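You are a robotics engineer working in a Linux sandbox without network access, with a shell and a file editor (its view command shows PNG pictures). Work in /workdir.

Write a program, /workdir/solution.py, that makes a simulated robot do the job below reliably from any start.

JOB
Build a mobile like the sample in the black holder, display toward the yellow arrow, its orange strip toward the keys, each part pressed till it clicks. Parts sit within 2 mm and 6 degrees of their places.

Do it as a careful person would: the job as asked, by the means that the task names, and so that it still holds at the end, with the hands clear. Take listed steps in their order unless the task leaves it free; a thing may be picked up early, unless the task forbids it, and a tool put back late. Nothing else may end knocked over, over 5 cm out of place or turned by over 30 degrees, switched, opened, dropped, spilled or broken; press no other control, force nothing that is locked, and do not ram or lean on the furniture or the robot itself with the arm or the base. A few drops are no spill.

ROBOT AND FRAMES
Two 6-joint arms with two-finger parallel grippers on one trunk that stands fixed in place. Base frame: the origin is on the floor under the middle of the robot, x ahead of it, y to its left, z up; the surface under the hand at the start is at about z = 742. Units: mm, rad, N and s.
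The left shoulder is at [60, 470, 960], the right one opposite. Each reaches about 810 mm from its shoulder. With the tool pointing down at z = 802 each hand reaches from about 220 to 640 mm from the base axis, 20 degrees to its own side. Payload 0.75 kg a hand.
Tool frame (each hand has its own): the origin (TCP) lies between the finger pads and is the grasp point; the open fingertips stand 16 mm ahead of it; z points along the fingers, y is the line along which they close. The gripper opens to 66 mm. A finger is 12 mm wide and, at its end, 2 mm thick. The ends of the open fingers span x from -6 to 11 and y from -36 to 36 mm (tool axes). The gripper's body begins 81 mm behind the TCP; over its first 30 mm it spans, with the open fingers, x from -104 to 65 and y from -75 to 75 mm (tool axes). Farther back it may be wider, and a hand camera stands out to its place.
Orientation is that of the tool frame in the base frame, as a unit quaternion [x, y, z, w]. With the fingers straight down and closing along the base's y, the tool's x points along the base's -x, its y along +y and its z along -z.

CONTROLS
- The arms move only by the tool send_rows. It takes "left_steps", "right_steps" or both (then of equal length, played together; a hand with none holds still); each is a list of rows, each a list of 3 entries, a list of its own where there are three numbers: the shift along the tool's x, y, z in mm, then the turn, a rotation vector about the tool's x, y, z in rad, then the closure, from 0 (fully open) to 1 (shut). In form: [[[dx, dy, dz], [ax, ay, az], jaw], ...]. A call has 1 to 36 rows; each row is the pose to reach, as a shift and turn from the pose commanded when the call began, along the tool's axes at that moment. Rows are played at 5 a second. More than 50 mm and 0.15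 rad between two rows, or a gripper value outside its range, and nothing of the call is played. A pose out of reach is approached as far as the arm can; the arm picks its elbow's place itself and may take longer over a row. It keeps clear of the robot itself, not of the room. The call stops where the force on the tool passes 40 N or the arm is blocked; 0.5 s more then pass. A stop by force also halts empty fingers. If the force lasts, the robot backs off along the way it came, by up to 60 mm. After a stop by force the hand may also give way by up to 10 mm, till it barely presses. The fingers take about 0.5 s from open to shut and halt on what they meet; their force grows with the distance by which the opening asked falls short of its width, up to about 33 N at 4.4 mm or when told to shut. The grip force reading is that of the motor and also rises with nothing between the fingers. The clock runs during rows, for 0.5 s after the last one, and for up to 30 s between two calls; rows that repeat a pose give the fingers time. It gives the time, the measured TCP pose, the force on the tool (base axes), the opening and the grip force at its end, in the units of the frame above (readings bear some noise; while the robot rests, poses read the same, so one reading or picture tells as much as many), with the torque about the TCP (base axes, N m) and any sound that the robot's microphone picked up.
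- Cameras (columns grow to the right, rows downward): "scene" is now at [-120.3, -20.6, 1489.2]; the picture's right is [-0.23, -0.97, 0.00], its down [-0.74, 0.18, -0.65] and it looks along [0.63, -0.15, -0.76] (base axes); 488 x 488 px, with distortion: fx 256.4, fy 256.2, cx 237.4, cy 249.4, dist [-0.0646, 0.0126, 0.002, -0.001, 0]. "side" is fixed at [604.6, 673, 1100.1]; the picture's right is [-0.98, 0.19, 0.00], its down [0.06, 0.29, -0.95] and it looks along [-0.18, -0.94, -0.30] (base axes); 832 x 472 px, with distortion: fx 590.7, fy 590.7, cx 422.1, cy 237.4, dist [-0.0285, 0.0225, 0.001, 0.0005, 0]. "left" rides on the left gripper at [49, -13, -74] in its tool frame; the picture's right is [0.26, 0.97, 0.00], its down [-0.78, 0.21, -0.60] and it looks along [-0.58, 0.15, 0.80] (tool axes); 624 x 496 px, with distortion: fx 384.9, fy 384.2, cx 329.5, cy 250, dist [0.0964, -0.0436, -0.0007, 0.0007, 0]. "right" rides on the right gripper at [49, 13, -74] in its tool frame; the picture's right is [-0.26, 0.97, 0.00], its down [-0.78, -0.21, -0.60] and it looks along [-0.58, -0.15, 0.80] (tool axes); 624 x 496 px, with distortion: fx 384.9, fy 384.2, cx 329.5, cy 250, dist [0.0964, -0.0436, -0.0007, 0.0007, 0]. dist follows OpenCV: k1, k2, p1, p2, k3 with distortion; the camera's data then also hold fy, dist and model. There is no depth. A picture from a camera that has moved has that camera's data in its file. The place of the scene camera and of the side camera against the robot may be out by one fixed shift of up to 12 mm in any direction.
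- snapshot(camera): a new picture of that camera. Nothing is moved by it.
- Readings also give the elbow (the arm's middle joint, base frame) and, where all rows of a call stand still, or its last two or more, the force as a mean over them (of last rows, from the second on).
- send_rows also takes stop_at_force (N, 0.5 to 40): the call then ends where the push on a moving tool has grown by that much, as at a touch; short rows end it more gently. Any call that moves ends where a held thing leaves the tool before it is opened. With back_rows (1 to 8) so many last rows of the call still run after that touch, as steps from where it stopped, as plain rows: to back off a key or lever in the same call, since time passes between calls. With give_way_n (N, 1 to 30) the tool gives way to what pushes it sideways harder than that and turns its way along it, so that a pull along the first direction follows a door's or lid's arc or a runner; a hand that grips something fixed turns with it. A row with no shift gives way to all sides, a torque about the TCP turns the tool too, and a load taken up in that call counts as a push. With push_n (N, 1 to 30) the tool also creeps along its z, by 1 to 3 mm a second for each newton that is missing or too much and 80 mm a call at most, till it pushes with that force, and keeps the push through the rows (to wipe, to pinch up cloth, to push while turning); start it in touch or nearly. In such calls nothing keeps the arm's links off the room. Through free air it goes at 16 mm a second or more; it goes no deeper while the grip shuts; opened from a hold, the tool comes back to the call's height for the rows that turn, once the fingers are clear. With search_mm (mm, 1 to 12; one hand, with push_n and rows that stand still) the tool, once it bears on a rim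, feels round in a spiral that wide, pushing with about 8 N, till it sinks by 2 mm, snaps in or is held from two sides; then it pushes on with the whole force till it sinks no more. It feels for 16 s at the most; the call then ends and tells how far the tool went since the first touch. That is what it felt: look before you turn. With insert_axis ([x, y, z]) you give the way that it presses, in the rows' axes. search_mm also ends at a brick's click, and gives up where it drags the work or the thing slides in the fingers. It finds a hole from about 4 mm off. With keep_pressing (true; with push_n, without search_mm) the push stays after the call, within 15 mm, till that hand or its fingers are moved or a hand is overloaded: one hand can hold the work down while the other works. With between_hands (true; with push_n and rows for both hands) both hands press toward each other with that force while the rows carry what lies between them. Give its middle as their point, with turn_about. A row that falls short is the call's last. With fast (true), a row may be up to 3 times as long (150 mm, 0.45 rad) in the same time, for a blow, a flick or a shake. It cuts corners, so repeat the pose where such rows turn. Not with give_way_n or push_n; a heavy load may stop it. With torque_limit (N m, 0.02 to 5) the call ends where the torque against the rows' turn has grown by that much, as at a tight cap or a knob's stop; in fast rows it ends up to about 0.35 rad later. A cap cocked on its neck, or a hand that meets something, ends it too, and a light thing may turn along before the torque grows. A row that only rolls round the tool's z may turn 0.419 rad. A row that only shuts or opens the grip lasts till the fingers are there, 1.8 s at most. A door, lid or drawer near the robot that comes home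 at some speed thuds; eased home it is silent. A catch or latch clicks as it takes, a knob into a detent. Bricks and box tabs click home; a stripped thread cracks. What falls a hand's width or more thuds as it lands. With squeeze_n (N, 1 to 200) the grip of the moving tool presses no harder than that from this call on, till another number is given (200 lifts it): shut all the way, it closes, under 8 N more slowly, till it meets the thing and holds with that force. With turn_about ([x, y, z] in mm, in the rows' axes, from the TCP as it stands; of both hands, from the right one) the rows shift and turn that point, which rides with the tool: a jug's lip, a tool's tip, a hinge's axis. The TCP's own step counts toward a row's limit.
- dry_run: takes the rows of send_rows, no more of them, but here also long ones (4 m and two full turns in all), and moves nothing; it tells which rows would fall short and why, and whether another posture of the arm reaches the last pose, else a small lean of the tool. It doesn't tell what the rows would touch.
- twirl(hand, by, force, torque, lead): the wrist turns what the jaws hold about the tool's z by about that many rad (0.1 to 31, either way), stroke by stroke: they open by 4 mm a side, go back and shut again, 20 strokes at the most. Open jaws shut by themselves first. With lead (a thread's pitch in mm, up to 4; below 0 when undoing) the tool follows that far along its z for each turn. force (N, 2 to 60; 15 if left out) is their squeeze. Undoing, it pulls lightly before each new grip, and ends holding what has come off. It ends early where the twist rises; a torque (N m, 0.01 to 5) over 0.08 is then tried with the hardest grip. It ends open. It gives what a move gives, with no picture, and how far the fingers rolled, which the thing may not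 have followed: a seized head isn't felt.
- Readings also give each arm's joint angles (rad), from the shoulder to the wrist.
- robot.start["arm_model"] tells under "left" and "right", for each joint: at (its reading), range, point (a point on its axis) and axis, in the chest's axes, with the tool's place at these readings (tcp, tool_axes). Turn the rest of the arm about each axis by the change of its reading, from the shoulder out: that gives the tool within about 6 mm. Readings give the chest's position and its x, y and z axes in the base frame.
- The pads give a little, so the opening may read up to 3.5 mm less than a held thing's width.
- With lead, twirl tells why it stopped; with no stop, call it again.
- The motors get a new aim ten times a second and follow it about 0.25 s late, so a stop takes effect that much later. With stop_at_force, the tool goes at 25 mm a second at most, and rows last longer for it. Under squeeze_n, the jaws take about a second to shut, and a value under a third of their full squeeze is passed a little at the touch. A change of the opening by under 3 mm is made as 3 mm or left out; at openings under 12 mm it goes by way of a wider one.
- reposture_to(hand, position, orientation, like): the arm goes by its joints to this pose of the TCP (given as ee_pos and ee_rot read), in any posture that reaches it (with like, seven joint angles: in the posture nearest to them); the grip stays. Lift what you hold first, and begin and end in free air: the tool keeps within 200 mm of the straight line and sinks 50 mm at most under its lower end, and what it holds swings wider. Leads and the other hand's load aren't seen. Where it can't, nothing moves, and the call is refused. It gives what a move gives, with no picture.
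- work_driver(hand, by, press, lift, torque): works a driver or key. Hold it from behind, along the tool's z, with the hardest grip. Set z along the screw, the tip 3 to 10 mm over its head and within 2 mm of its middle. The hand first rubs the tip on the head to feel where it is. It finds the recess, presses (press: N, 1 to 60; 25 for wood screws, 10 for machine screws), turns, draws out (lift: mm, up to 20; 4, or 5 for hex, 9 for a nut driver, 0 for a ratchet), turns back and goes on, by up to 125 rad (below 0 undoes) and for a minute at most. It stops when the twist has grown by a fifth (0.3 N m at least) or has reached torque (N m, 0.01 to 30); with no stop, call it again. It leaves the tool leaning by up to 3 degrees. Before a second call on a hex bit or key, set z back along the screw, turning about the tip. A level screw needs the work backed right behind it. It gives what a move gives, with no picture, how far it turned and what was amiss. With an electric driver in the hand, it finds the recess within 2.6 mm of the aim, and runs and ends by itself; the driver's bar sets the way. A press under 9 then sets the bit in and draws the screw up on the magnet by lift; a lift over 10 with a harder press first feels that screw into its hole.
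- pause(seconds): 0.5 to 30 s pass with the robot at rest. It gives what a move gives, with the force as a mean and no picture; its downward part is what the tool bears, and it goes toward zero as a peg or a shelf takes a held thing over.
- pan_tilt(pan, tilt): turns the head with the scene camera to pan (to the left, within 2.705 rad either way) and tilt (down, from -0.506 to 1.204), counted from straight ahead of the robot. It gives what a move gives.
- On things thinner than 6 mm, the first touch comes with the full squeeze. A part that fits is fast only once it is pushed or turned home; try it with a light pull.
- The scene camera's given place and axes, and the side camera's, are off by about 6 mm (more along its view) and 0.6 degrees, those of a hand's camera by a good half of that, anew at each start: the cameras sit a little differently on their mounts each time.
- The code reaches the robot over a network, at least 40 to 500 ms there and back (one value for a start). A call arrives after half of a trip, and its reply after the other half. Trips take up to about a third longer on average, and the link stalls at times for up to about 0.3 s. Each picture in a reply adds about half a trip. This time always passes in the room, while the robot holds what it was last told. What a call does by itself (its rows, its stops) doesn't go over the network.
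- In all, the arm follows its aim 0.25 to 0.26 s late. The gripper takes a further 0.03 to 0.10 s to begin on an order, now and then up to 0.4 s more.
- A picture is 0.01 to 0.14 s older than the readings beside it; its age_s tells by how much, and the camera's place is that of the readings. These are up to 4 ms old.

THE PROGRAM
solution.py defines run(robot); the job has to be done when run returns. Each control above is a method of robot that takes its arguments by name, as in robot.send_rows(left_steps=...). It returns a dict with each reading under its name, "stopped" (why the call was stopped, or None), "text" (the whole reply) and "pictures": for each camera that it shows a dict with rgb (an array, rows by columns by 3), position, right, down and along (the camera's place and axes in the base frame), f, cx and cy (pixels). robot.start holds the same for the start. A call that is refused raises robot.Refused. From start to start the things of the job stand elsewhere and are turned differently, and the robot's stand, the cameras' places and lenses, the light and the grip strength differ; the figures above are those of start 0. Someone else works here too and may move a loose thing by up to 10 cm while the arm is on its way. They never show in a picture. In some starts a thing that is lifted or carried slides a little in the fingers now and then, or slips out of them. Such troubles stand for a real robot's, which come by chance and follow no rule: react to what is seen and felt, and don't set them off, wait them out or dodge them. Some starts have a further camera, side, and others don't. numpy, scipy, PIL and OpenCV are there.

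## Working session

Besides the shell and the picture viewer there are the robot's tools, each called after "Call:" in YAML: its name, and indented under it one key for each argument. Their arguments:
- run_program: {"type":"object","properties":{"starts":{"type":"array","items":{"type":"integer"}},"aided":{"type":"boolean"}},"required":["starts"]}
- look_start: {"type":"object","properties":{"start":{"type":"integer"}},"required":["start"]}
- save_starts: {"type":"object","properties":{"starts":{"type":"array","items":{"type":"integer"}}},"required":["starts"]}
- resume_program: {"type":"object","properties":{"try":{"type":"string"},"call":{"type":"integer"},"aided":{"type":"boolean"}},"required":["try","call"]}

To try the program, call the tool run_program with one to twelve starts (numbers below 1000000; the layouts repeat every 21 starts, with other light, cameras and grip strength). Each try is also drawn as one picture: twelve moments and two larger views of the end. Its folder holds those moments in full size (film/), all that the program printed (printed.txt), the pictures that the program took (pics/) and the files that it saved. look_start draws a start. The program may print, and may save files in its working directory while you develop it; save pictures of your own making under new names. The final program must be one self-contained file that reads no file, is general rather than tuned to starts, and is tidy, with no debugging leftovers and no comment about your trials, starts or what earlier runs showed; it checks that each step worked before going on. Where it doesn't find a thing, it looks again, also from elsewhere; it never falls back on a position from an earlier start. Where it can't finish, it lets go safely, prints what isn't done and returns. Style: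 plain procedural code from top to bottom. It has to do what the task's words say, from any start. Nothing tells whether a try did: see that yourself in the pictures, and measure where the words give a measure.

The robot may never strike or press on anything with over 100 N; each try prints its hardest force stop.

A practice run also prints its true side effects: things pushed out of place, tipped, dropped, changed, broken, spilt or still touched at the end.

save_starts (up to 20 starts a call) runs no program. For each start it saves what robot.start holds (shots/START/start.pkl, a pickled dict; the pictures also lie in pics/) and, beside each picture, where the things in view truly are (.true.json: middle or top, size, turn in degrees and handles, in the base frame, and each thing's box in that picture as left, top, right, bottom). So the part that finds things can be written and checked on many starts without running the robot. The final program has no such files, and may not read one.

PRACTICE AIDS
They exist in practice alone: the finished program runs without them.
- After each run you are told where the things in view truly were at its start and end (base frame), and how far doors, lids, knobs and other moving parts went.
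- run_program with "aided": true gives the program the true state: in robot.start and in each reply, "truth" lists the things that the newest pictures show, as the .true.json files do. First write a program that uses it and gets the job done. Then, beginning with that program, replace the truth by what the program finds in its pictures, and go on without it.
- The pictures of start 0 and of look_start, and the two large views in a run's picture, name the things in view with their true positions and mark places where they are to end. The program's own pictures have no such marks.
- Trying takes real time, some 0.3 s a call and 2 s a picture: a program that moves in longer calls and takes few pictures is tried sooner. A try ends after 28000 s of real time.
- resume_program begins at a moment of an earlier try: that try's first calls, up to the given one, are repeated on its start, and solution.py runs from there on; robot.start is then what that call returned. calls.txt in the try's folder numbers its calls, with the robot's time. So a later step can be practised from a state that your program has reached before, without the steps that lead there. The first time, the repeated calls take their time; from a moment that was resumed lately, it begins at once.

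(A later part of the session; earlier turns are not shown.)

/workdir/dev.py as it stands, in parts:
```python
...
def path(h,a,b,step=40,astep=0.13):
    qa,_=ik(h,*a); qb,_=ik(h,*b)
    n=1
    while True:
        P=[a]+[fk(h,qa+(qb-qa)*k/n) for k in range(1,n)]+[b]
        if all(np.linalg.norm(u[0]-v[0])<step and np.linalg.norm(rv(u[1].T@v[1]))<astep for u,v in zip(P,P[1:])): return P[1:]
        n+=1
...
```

```bash
cd /workdir && sed -n 1150,1751p solution.py
```

```text
    calibrate(job, 5 if len(sightings_of(job, arm)) < 25 else 2)
    strays = [entry for entry in entries if entry[2].misfit > 9 and not entry[0].seated]
    for part, fit, sighting in strays:
        sighting.place = place_seen(job, view, fit, part)
    if strays:
        calibrate(job)
    for part, _, sighting in entries:
        if sighting.misfit > 9:
            job.sightings = [one for one in job.sightings if one is not sighting]
        else:
            part.place, part.seen = sighting.place, view
            job.rest = part.place if part.place.height == REST_HEIGHT else job.rest
    return view


def view_joints(job, arm, point, reach, novelty=0.0):
    """Joint readings for a steep look at the point from reach mm, or None.

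    With novelty, postures from which the camera has not looked yet are preferred.
    """
    known = np.array(arm.looks + [np.full(6, 9.0)])
    boxes, choices = furniture(job), []
    for heading in np.radians(np.arange(0, 360, 15)):
        for lean in np.radians((-10, 5, 18, 32)):
            tool = tool_pose(point, heading, lean, moved(true_mount(arm), CLEAR_RAY * reach))
            joints = joints_for(arm, tool)
            points = hand_points(tool, OPEN)
            room = min(gap(points, boxes), points[:, 2].min() - job.mat_z)
            if within_range(joints) and joints[2] > 0.45 and room > 40:
                fresh = np.linalg.norm((known - joints) * (1, 1, 1, 2, 2, 0.7), axis=1).min()
                cost = 3 * (lean - 0.3) ** 2 + 0.1 * abs(joints - arm.joints).max() - novelty * min(fresh, 1.5)
                choices.append((cost, joints))
    return min(choices, key=lambda choice: choice[0])[1] if choices else None


def look_at(job, arm, point, reach, novelty=0.0):
    joints = view_joints(job, arm, point, reach, novelty)
    if joints is None:
        return None
    go_to(job, arm, joints)
    return observe(job, arm)


def nearest_arm(job, point):
    return min(job.arms.values(), key=lambda arm: np.linalg.norm(np.subtract(SHOULDER[arm.hand], point)))


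def working_arm(job):
    return min(job.arms.values(), key=lambda arm: abs(tool_now(arm)[1, 3]))


def find_holder(job):
    for x, y in ((450, 0), (450, -70), (430, 70), (520, 0), (370, 0), (450, -150), (430, 150)):
        for arm in job.arms.values():
            look_at(job, arm, (x, y, job.mat_z), 340, 0.5)
            if job.holder.place:
                return
    raise Trouble("the holder was not found")


def calibrate_arm(job, arm):
    """Look at the holder and its surroundings in varied postures."""
    for reach in (320, 300, 260, 230, 200, 280, 250, 300) * 3:
        look_at(job, arm, job.holder.place.numbers[:3], reach, 1.0)
        if arm.knows_fingers and len({one.joints.tobytes() for one in sightings_of(job, arm)}) >= 5:
            return
    raise Trouble(f"the {arm.hand} camera did not see enough to calibrate its arm")


def survey(job, about):
    """Look over the mat, nearest to the given point first and three times at most, and yield each view."""
    grid = moved(pose_of(job.holder.place),
                 [(x, y, 0) for x in np.arange(-460, 461, 40) for y in np.arange(-180, 301, 40)])
    grid = grid[(grid[:, 0] > 200) & (gaps(grid, furniture(job)) > 10)]
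    looks = np.zeros(len(grid))
    while looks.min() < 3:
        crossing = np.array([nearest_arm(job, point) is not working_arm(job) for point in grid])
        index = np.argmin(np.linalg.norm(grid - about, axis=1) + 150 * crossing + 1000 * looks)
        outward = (grid[index] - about) / max(np.linalg.norm(grid[index] - about), 100) * 50
        view = look_at(job, nearest_arm(job, grid[index]), grid[index] + outward, 290, 0.5)
        covered = np.arange(len(grid)) == index
        if view:
            camera = true_camera(view)
            covered |= np.all([in_sight(view, moved(np.linalg.inv(camera), grid + offset))
                               for offset in (25 * X, -25 * X, 25 * Y, -25 * Y)]
                              + [np.linalg.norm(grid - camera[:3, 3], axis=1) < 335], axis=0)
            yield view
        looks += covered


def find_parts(job):
    for _ in survey(job, job.holder.place.numbers[:3]):
        if all(part.place for part in job.parts.values()):
            return


def worth_trying(job, spots):
    """The spots without those at which the fingers have failed time and again to get hold of anything."""
    return [spot for spot in spots if sum(distance(spot, blank) < 8 for blank in job.blanks) < 3]


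def see_phone(job, part):
    """A view from above that shows the phone lying in the holder, as work on this part should have left it."""
    body = job.parts["body"]
    for reach, novelty in ((270, 0), (220, 1), (250, 1)):
        view = look_at(job, working_arm(job), body.place.numbers[:3], reach, novelty)
        if view and body.seen is view:
            return view
    body.seated, body.presses, job.overview = False, 0, None
    raise Trouble(f"the body has left its place during work on the {part.name}")


def review(job, part):
    """Check the phone, and keep the view without the loose parts as an overview to compare later ones with."""
    job.overview = see_phone(job, part)
    into_tool = np.linalg.inv(true_tool(job.overview.arm, job.overview.joints))
    for loose in job.parts.values():
        if loose.place and not loose.seated:
            points = part_points(loose, pose_of(loose.place))[:, None] + lattice((-3, -3, 0), (3, 3, 0), (2, 2, 1))
            mask_out(job.overview, moved(into_tool, points.reshape(-1, 3)))


def search_near(job, part, about, radius=45):
    """Look closely at a pose on the mat. Gives the pose, turned like that one, of a keycap there that can't be read."""
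    view = look_at(job, nearest_arm(job, about[:3, 3]), about[:3, 3], 180)
    spots = [spot for spot in mat_spots(job, view) if distance(spot, about) < radius] if view and not part.place else []
    spots = [spot @ frame(turn=Z * turn) for spot in worth_trying(job, spots) for turn in (0, np.pi)]
    return min(spots, key=lambda spot: distance(spot, about) - spot[:3, 0] @ about[:3, 0], default=None)


def search_holder(job, part, _):
    """Repeat the overview of the holder. Gives the pose of what has come to lie there."""
    if not job.overview:
        return None
    go_to(job, job.overview.arm, job.overview.joints)
    view = observe(job, job.overview.arm)
    if job.parts["body"].seen is not view:
        see_phone(job, part)
    return next(iter(worth_trying(job, holder_spots(job, view))), None)


def search_mat(job, part, about):
    """Look over the mat till the part is found, or a keycap that can't be read. Gives the pose of that one."""
    for view in survey(job, about[:3, 3]):
        for spot in mat_spots(job, view) if part.kind == "cap" else []:
            stray = None if part.place else search_near(job, part, spot, 12)
            if stray is not None:
                return stray
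        if part.place:
            break
    return None


# ---------------------------------------------------------------- choosing grips

GRIP_SPOTS = {"body": [(0, y, 1.8) for y in (0, -18, 18, -34, 34)], "display": [(0, 0, 0.6)], "cap": [(0, 0, 2.7)],
              "cover": [(0, y, 0.8) for y in (13.8, -10, 34, -30)]}
PRESS_SPOT = {"display": (0, 0, 4), "cap": (0, 0, 6.6), "cover": (0, 13.8, 5)}
DETOUR = 0.5
ROLL = np.radians(80)
MOST_PRESSES, PATIENCE = 3, 40
HEADINGS = np.arange(4) * np.pi / 2
LEANS = np.radians((-51, -48, -44, -38, -32, -26, -20, -14, -8, -3, 3, 8, 14, 20, 26, 32, 37, 41))
SKEWS, FINE_SKEWS = (0, -0.2, 0.2, -0.42, 0.42), np.linspace(-0.55, 0.55, 23)
TIGHT_GRIPS = [(FINE_SKEWS, (0, 0, 0), 11)] + [(FINE_SKEWS, (x, 0, z), 7) for z in (0.5, 2.2) for x in (0, -4, 4)]


def lowest_corner(lean):
    return TIP - X * np.sign(lean) * 5.85


def tip_pose(point, heading, lean):
    """Tool pose with the fingertips' lowest corner at the point's height, their bearing part right over it."""
    inward = 5.85 * max(0.0, 1 - abs(lean) / 0.61)
    held = lowest_corner(lean) + X * np.sign(lean) * inward
    return tool_pose(np.add(point, Z * inward * np.sin(abs(lean))), heading, lean, held)


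def grips(part, skews=(0.0,), shift=(0, 0, 0), spare=12):
    """Ways to hold a part: the tool's pose in the part's frame, the opening, and how much less sure the hold is.

    A skewed grip turns the part square as it shuts, or else holds it by two corners. The shift counts along the
    fingertips' edge, across it and up. After setbacks, chance has a say in the cost, so that other grips get tried.
    """
    width, length, _ = SIZES[part.kind]
    spots, chance = GRIP_SPOTS[part.kind], np.random.default_rng(part.setbacks)
    return [Record(tool=tip_pose(moved(frame(spot, Z * heading), shift), heading + skew, lean), heading=heading,
                   skew=skew, lean=lean, side=side, opening=min(OPEN, across + spare),
                   cost=2 * (lean - 0.1) ** 2 + 3 * abs(skew) + 0.012 * abs(spot[1] - spots[0][1])
                   + 0.3 * np.linalg.norm(shift) + 0.1 * (12 - spare) + chance.uniform(0, 0.5 * (part.setbacks % 8)))
            for heading, side in zip(HEADINGS, (length, width) * 2) for skew in skews
            for across in [side / np.cos(skew) + 11.7 * np.tan(abs(skew))] if across < OPEN - 3.5
            for spot in spots for lean in LEANS]


def work_cost(job, arm, tool, opening, tall, low=None):
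    """How awkward it is to work in this pose and above it; infinite where the arm or the fingers don't get there."""
    joints = joints_for(arm, tool)
    if not within_range(joints):
        return np.inf
    above, points = joints_for(arm, hovering(tool)), hand_points(tool, opening)
    headroom, room = gap(points, tall), gap(points, low) if low else np.inf
    if not within_range(above) or headroom < 2.5 or room < 1 or points[:, 2].min() < job.mat_z + 0.3:
        return np.inf
    elbow, open_room = min(joints[2], above[2]), gap(hand_points(hovering(tool), OPEN), tall)
    return (4 * max(0, 0.95 - elbow) ** 2 + 15 * max(0, 0.45 - elbow) + 25 * max(0, joints[1] + 0.2)
            + max(0, 0.7 - joints[4]) ** 2 + 1 / room + (6 / headroom) ** 2 + 0.4 * max(0, 4 - open_room))


def ranked(options):
    return sorted((option for option in options if option[0] < np.inf), key=lambda option: option[0])


def required(options, complaint):
    if not options:
        raise Trouble(complaint)
    return options


def opens_freely(tool, width, boxes):
    """Whether fingers that hold something this wide have room to let go of it."""
    return gap(hand_points(tool, width + 7), boxes) > 0.4


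def seat_grips(job, part):
    """Cost, arm and grip of each way to hold the part in its seat, the best first; one that has to drop it is worse."""
    seat, tall, low = raised(seat_of(job, part), PROUD[part.kind]), furniture(job), obstacles(job, part)
    ways = []
    for grip in grips(part):
        if -0.5 < grip.lean < 0.67:
            tool = seat @ grip.tool
            cost = grip.cost + DETOUR * (not opens_freely(tool, grip.side - 1, low))
            ways += [(cost + work_cost(job, arm, tool, grip.opening, tall), arm, grip) for arm in job.arms.values()]
    return required(ranked(ways), f"no grip reaches the seat of the {part.name}")


def rolling_grips(job, part):
    """Cost, arm and grip of each way to hold a keycap with the fingers pointing far toward its y."""
    return [(grip.cost, arm, grip) for grip in grips(part) if grip.tool[1, 2] > 0.65 for arm in job.arms.values()]


def taking(job, part, ways):
    """Those of these ways to hold the part that can take it from where it lies, with that cost added, the best first.

    Fingers that would brush a neighbour as they shut are a last resort.
    """
    pose, tall, low = pose_of(part.place), furniture(job), obstacles(job, part)
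    ways = ranked((cost + work_cost(job, arm, pose @ grip.tool, grip.opening, tall, low), arm, grip)
                  for cost, arm, grip in ways)
    return ranked((cost + 3 * any(gap(hand_points(pose @ grip.tool, grip.opening - shut), low) < 0 for shut in (6, 12)),
                   arm, grip) for cost, arm, grip in ways)


def on_mat(job, points):
    """Whether these points lie well within the mat and ahead of the robot's deck."""
    x, y, _ = moved(np.linalg.inv(pose_of(job.holder.place)), points).T
    return abs(x).max() < 255 and y.min() > MAT_FRONT + 4 and points[:, 0].min() > 230


def free_spots(job, part, ends):
    """Cost and pose of free spots on the mat, first those where one of these ways to hold the part can take it."""
    tall, low, holder = furniture(job), obstacles(job, part), pose_of(job.holder.place)
    ends = {(arm.hand, grip.heading, grip.cost // 0.3): (cost, arm, grip) for cost, arm, grip in ends[::-1]}.values()
    spots = []
    for x, y, yaw in np.random.default_rng(0).uniform((-220, -150, 0), (220, 130, 2 * np.pi), (8000, 3)):
        pose = holder @ frame((x, y, 0), Z * yaw)
        points = part_points(part, pose)
        room = gap(points, low + tall)
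        if room > 10 and on_mat(job, points):
            onward = min(cost + work_cost(job, arm, pose @ grip.tool, grip.opening, tall, low)
                         for cost, arm, grip in ends)
            spots.append((min(onward, 9) + 3 / room + np.hypot(x, y) / 1000, pose))
        if len(spots) == 300:
            break
    return ranked(spots)


def pick_grips(job, part):
    """Cost, arm and grip of each way to pick the part up, the best first; in a tight spot, of less sure ways."""
    ways = []
    for choice in [(SKEWS,), *TIGHT_GRIPS]:
        more = [(grip.cost, arm, grip) for grip in grips(part, *choice) for arm in job.arms.values()]
        ways = ranked(ways + taking(job, part, more))
        if ways and ways[0][0] < 3:
            break
    return required(ways, f"no grip reaches the {part.name}")


def plan_move(job, part):
    """Arm and grip to pick the part up with, and whether they also serve at its seat."""
    tall, low = furniture(job), obstacles(job, part)
    starts, ends = pick_grips(job, part), seat_grips(job, part)
    plans = [(*way, True) for way in taking(job, part, ends)]
    if not plans or plans[0][0] > starts[0][0] + ends[0][0] + DETOUR:
        spots = free_spots(job, part, ends)[:60]
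        plans += [(cost + onward + work_cost(job, arm, spot @ grip.tool, grip.opening, tall, low) + DETOUR,
                   arm, grip, False) for cost, arm, grip in starts[:50] for onward, spot in spots]
    return ranked(plans + [(99, *starts[0][1:], False)])[0][1:]


# ---------------------------------------------------------------- handling

def hover(job, arm, tool):
    """Go above this tool pose and look."""
    go_to(job, arm, joints_for(arm, hovering(tool)))
    return observe(job, arm)


def look_closely(job, arm, part, tool):
    """Go above the part for a tool pose given in its frame. Tells whether it still lies where it was thought to."""
    expected = pose_of(part.place)
    above = hover(job, arm, expected @ tool)
    others = (look_at(job, arm, expected[:3, 3], reach, 0.5) for reach in (170, 230))
    if part.seen is not above and not any(view and part.seen is view for view in others):
        part.place, job.lost_at[part.name] = None, raised(expected, job.mat_z - expected[2, 3])
        return False
    change = step_between(expected, pose_of(part.place))
    if np.linalg.norm(change[:3]) > 8 or np.linalg.norm(change[3:]) > 0.2:
        return False
    if part.seen is not above:
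        go_to(job, arm, joints_for(arm, hovering(pose_of(part.place) @ tool)))
    return True


def unsettle(job, part):
    """A part that was touched may have shifted, so its next sighting starts afresh."""
    play = (0.7, 0.7, 0.15, 0.007) if part.seated else (100, 100, part.place.play[2], 1)
    part.place = new_place(job, pose_of(part.place), part.place.height, play)


def pick_up(job, part, arm, grip):
    """From above the part, grip it and lift it. A keycap that may be caught by its corners is squeezed lightly."""
    pose = pose_of(part.place)
    tool = pose @ grip.tool
    if gap(hand_points(tool, grip.opening), obstacles(job, part)) < 0.3:
        raise Trouble(f"something is in the fingers' way at the {part.name}")
    arm.jaw = 1 - grip.opening / OPEN
    move_to(job, arm, raised(tool, 9), rest=2)
    miss = lower(job, arm, tool, TIP, 1.0)
    unsettle(job, part)
    if miss[2] < -1.3 or np.hypot(*miss[:2]) > 2.5:
        raise Trouble(f"the fingers did not get down to the {part.name}")
    held = np.linalg.inv(tool_now(arm)) @ pose
    held[1, 3] = 0.0
    arm.squeeze = LIGHT_SQUEEZE if part.kind == "cap" and abs(grip.skew) > 0.25 else FULL_SQUEEZE
    set_opening(job, arm, 0)
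    if arm.width < EMPTY:
        raise Trouble(f"the fingers missed the {part.name}")
    turn = grip.skew if arm.width < grip.side + 0.7 else 0.0
    arm.load, part.place = Record(part=part, pose=held @ frame(turn=Z * turn), sure=False), None
    withdraw(job, arm)


def let_go(job, arm, height, height_play):
    """Open the fingers a little over the part, which then lies at this height above the mat, and rise."""
    load, opening = arm.load, min(OPEN, arm.width + 7)
    pose = tool_now(arm) @ load.pose
    set_opening(job, arm, opening)
    if arm.width < opening - 2:
        set_opening(job, arm, 0)
        raise Trouble(f"the fingers had no room to let go of the {load.part.name}")
    arm.load, load.part.place = None, new_place(job, pose, height, (100, 100, height_play, 1))
    withdraw(job, arm)


def touch_down(job, arm, tool, point, tolerance):
    """Lower a point of the tool till it bears lightly about where this pose has it."""
    lower(job, arm, raised(tool, -1), point, tolerance)
    push(job, arm, point, (4,))


def put_aside(job, arm, onward=seat_grips):
    """Lay the held part on a free spot of the mat, where the onward grips can take it."""
    for _ in range(3):
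        tall, low, held = furniture(job), obstacles(job), np.linalg.inv(arm.load.pose)
        spots = ranked((cost + work_cost(job, arm, raised(spot, 4) @ held, min(OPEN, arm.width + 14), tall, low), spot)
                       for cost, spot in free_spots(job, arm.load.part, onward(job, arm.load.part)))
        _, pose = required(spots, f"there is no free spot for the {arm.load.part.name}")[0]
        hover(job, arm, pose @ held)
        if gap(part_points(arm.load.part, pose), obstacles(job)) > 8:
            break
    tool, middle = pose @ np.linalg.inv(arm.load.pose), arm.load.pose[:3, 3]
    move_to(job, arm, raised(tool, 7))
    lower(job, arm, raised(tool, -0.5), middle, 3.0)
    let_go(job, arm, 0.0, 0.15)


def set_in(job, arm):
    """Lay the held part into its seat. Tells whether it got there; if not it is still held."""
    load, part, clicks = arm.load, arm.load.part, job.clicks
    hover(job, arm, seat_of(job, part) @ np.linalg.inv(load.pose))
    if not load.sure:
        return False
    pose = raised(seat_of(job, part), PROUD[part.kind])
    tool, middle, boxes = pose @ np.linalg.inv(load.pose), load.pose[:3, 3], obstacles(job)
    fall = next((height for height in np.arange(0, 8, 0.25) if opens_freely(raised(tool, height), arm.width, boxes)), 8)
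    move_to(job, arm, raised(tool, fall + 8))
    if fall:
        miss = lower(job, arm, raised(tool, fall), middle, 0.6)
    else:
        for _ in range(3):
            touch_down(job, arm, tool, middle, 0.8)
            slide(job, arm, tool, middle, 0.3)
            miss = miss_of(arm, tool, middle)
            if miss[2] > -2.6:
                break
    if part.kind != "body":
        unsettle(job, job.parts["body"])
    if job.clicks == clicks and (np.hypot(*miss[:2]) > 1.2 or miss[2] < -2.6 or (fall and miss[2] > 0.9)):
        withdraw(job, arm)
        return False
    let_go(job, arm, pose[2, 3] - job.mat_z, 0.3)
    part.presses = 0
    return True


def move_part(job, part):
    """Take a loose part to its seat, or to a spot where it can be gripped better."""
    if part.kind != "body" and part.setbacks:
        review(job, part)
    arm, grip, direct = plan_move(job, part)
    if not look_closely(job, arm, part, grip.tool):
        return
    pick_up(job, part, arm, grip)
    if not direct:
        put_aside(job, arm)
    elif not any(set_in(job, arm) for _ in range(4)):
        raise Trouble(f"the {part.name} did not go into its seat")


def roll_over(job, part, pose):
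    """Tip a keycap that does not show its legend onto its next face, or take it to where that can be done."""
    part.place, job.lost_at[part.name] = new_place(job, pose, None), raised(pose, job.mat_z - pose[2, 3])
    try:
        rolls = [way for way in taking(job, part, rolling_grips(job, part)) if way[0] < 5]
        _, arm, grip = (rolls or pick_grips(job, part))[0]
        go_to(job, arm, joints_for(arm, hovering(pose @ grip.tool)))
        pick_up(job, part, arm, grip)
        if rolls:
            arm.load.pose = arm.load.pose @ frame(Z * 3.2, X * ROLL) @ frame(Z * -6)
        put_aside(job, arm, rolling_grips)
        job.lost_at[part.name] = pose_of(part.place)
    except Trouble:
        job.blanks.append(pose)
        raise
    finally:
        part.place = None


def seek_part(job, part):
    """Look for a part that has no place. A keycap may have fallen onto the holder, or onto its side or face."""
    about = job.lost_at.get(part.name, pose_of(job.holder.place))
    for search in (search_near, search_holder, search_mat) if part.kind == "cap" else (search_mat,):
        stray = search(job, part, about)
        if part.place:
            return
        if stray is not None:
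            roll_over(job, part, stray)
            return
    part.effort += PATIENCE
    raise Trouble(f"the {part.name} is nowhere to be seen")


def in_seat(job, part):
    """Whether the part lies near enough to its seat to be eased in and pressed."""
    if not part.place:
        return False
    offset = step_between(seat_of(job, part), pose_of(part.place))
    return np.hypot(*offset[:2]) < 4 and abs(offset[2]) < 4 and abs(offset[5]) < 0.25


def press(job, part):
    """Press a part that lies in its seat till it clicks, with the corner of the shut fingertips."""
    seat, tall = seat_of(job, part), furniture(job)
    options = ranked((work_cost(job, arm, seat @ tool, OPEN, tall) + 2 * (lean - 0.1) ** 2
                      + 0.5 * abs(joints_for(arm, seat @ tool) - arm.joints).max(), arm, tool, lowest_corner(lean))
                     for arm in job.arms.values() for heading in HEADINGS for lean in LEANS if 0.1 < abs(lean) < 0.67
                     for tool in [tool_pose(PRESS_SPOT[part.kind], heading, lean, lowest_corner(lean))])
    _, arm, tool, corner = required(options, f"no hand can press the {part.name}")[0]
    if not look_closely(job, arm, part, tool) or not in_seat(job, part):
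        return
    pose, seat, clicks = pose_of(part.place), seat_of(job, part), job.clicks
    part.presses += 1
    arm.jaw = 1.0
    move_to(job, arm, raised(pose @ tool, 7), rest=3)
    touch_down(job, arm, pose @ tool, corner, 0.6)
    if np.hypot(*step_between(seat, pose)[:2]) > 0.6:
        slide(job, arm, seat @ np.linalg.inv(pose) @ tool_now(arm), corner, 0.35)
    else:
        slide(job, arm, seat @ tool, corner, 1.0)
    for forces in ((10, 16), (20, 24), (28, 32)):
        push(job, arm, corner, forces)
        if job.clicks > clicks:
            break
    unsettle(job, part)
    unsettle(job, job.parts["body"])
    withdraw(job, arm)


def check_body(job, body):
    """The body has no catch: it is home when it lies flat between the holder's brackets."""
    _, arm, grip = min(seat_grips(job, body), key=lambda way: distance(tool_now(way[1]), seat_of(job, body)))
    if look_closely(job, arm, body, grip.tool):
        offset = step_between(seat_of(job, body), pose_of(body.place))
        body.seated = np.hypot(*offset[:2]) < 1.5 and abs(offset[2]) < 1 and abs(offset[5]) < 0.025
        body.presses = MOST_PRESSES


# ---------------------------------------------------------------- the job

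# In this order all keycaps but the last two have two opposite sides free for the fingers.
STAGES = (["body"], ["display"], "call end 4 6 * # 1 3 7 9 5 0 2 8".split(), ["cover"])


def recover(job):
    """Get each hand empty and clear of the work, as it may not be after a step that went wrong."""
    for arm in job.arms.values():
        points = hand_points(tool_now(arm), arm.width)
        if min(points[:, 2].min() - job.mat_z, gap(points, obstacles(job) + [deck_box()])) < 12:
            if not arm.load and arm.width > EMPTY:
                set_opening(job, arm, arm.width + 4)
            withdraw(job, arm)
        if arm.load:
            put_aside(job, arm)


def next_step(job, part):
    if not part.place:
        seek_part(job, part)
    elif not in_seat(job, part) or part.presses >= MOST_PRESSES:
        move_part(job, part)
    elif part.kind == "body":
        check_body(job, part)
    else:
        press(job, part)


def attempt(job, part, step):
    """Take a step with the part, from empty hands. Tells whether something clicked."""
    clicks = job.clicks
    try:
        recover(job)
        step(job, part)
    except Trouble as trouble:
        print(f"{part.name}: {trouble}")
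        part.setbacks, part.effort = part.setbacks + 1, part.effort + 3
    return job.clicks > clicks


def caught_parts(job):
    return [part for part in job.parts.values() if part.seated and part.kind != "body"]


def mend(job):
    """A pop that no click has made up for means that a part has come loose: press those near it again."""
    suspects = [part for part in caught_parts(job) if part.kind != "display" or not job.parts["cover"].seated]
    for part in sorted(suspects, key=lambda part: distance(pose_of(part.place), job.popped_at))[:6]:
        if job.clicks - job.pops < len(caught_parts(job)):
            part.seated = False
            attempt(job, part, press)
            part.seated = in_seat(job, part)
    job.pops = job.clicks - len(caught_parts(job))


def next_part(job):
    """The part to work on: the first of the first stage that isn't complete. One that gives trouble has to wait."""
    for stage in STAGES:
        parts = [job.parts[name] for name in stage if not job.parts[name].seated]
        if parts:
            return min(parts, key=lambda part: part.effort // PATIENCE)
    return None


def run(robot):
    job = Record(robot=robot, arms={hand: new_arm(robot.start, hand) for hand in SHOULDER}, places=[], sightings=[],
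                 mat_z=MAT_Z, holder=new_part("holder"), parts={name: new_part(name) for name in SEATS}, rest=None,
                 overview=None, lost_at={}, blanks=[], clicks=0, pops=0, popped_at=np.eye(4))
    try:
        for arm in job.arms.values():
            anchor(job, arm)
        find_holder(job)
        for arm in job.arms.values():
            calibrate_arm(job, arm)
        find_parts(job)
        while part := next_part(job):
            if part.effort > 3 * PATIENCE:
                raise Trouble(f"the {part.name} could not be fitted")
            part.effort += 1
            if attempt(job, part, next_step) and in_seat(job, part):
                part.seated = True
            if part.seated:
                mend(job)
                attempt(job, part, review)
    except Trouble as trouble:
        missing = ", ".join(part.name for part in job.parts.values() if not part.seated)
        print(f"Stopped: {trouble}. Not fitted: {missing}")
    try:
        recover(job)
        for arm in job.arms.values():
            park(job, arm)
    except Trouble as trouble:
        print(f"The hands are not clear: {trouble}")
```

```bash
cd /workdir && python - <<'E'
import glob,cv2,os,numpy as np
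top=[];bot=[]
for d in ('runs/045_start630','runs/046_start636','runs/046_start641'):
    f=max((f for f in glob.glob(d+'/pics/*.png') if f.endswith(('left.png','right.png'))),key=lambda f:int(os.path.basename(f).split('_')[0]))
    im=cv2.imread(f); cv2.putText(im,d[5:],(5,485),0,0.6,(0,255,255),2); top.append(im)
    e=cv2.imread(sorted(glob.glob(d+'/film/11_*'))[0]); bot.append(cv2.resize(e,(624,496)))
cv2.imwrite('tmp/b.png',np.vstack([np.hstack(top),np.hstack(bot)]))
E
diff solution.py final_045.py && diff solution.py runs/046_start644/solution.py && echo "solution.py is the tested file"
```

```text
solution.py is the tested file
```

View /workdir/tmp/b.png

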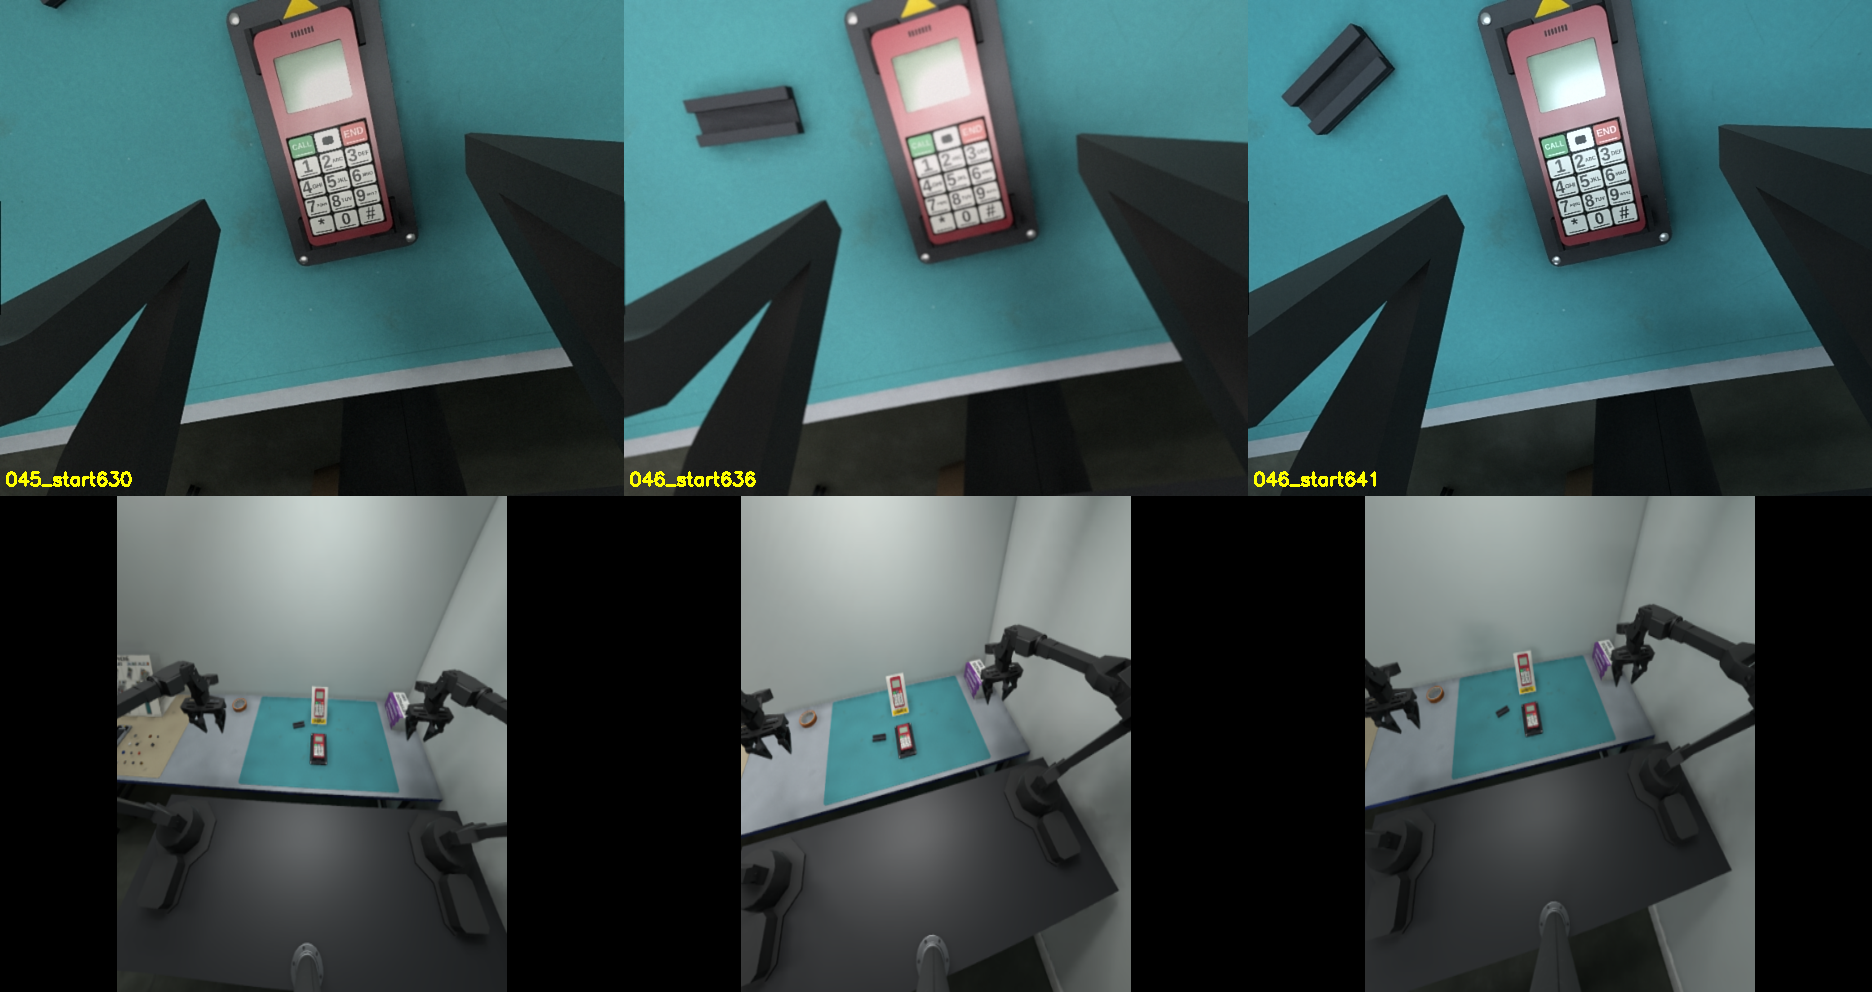

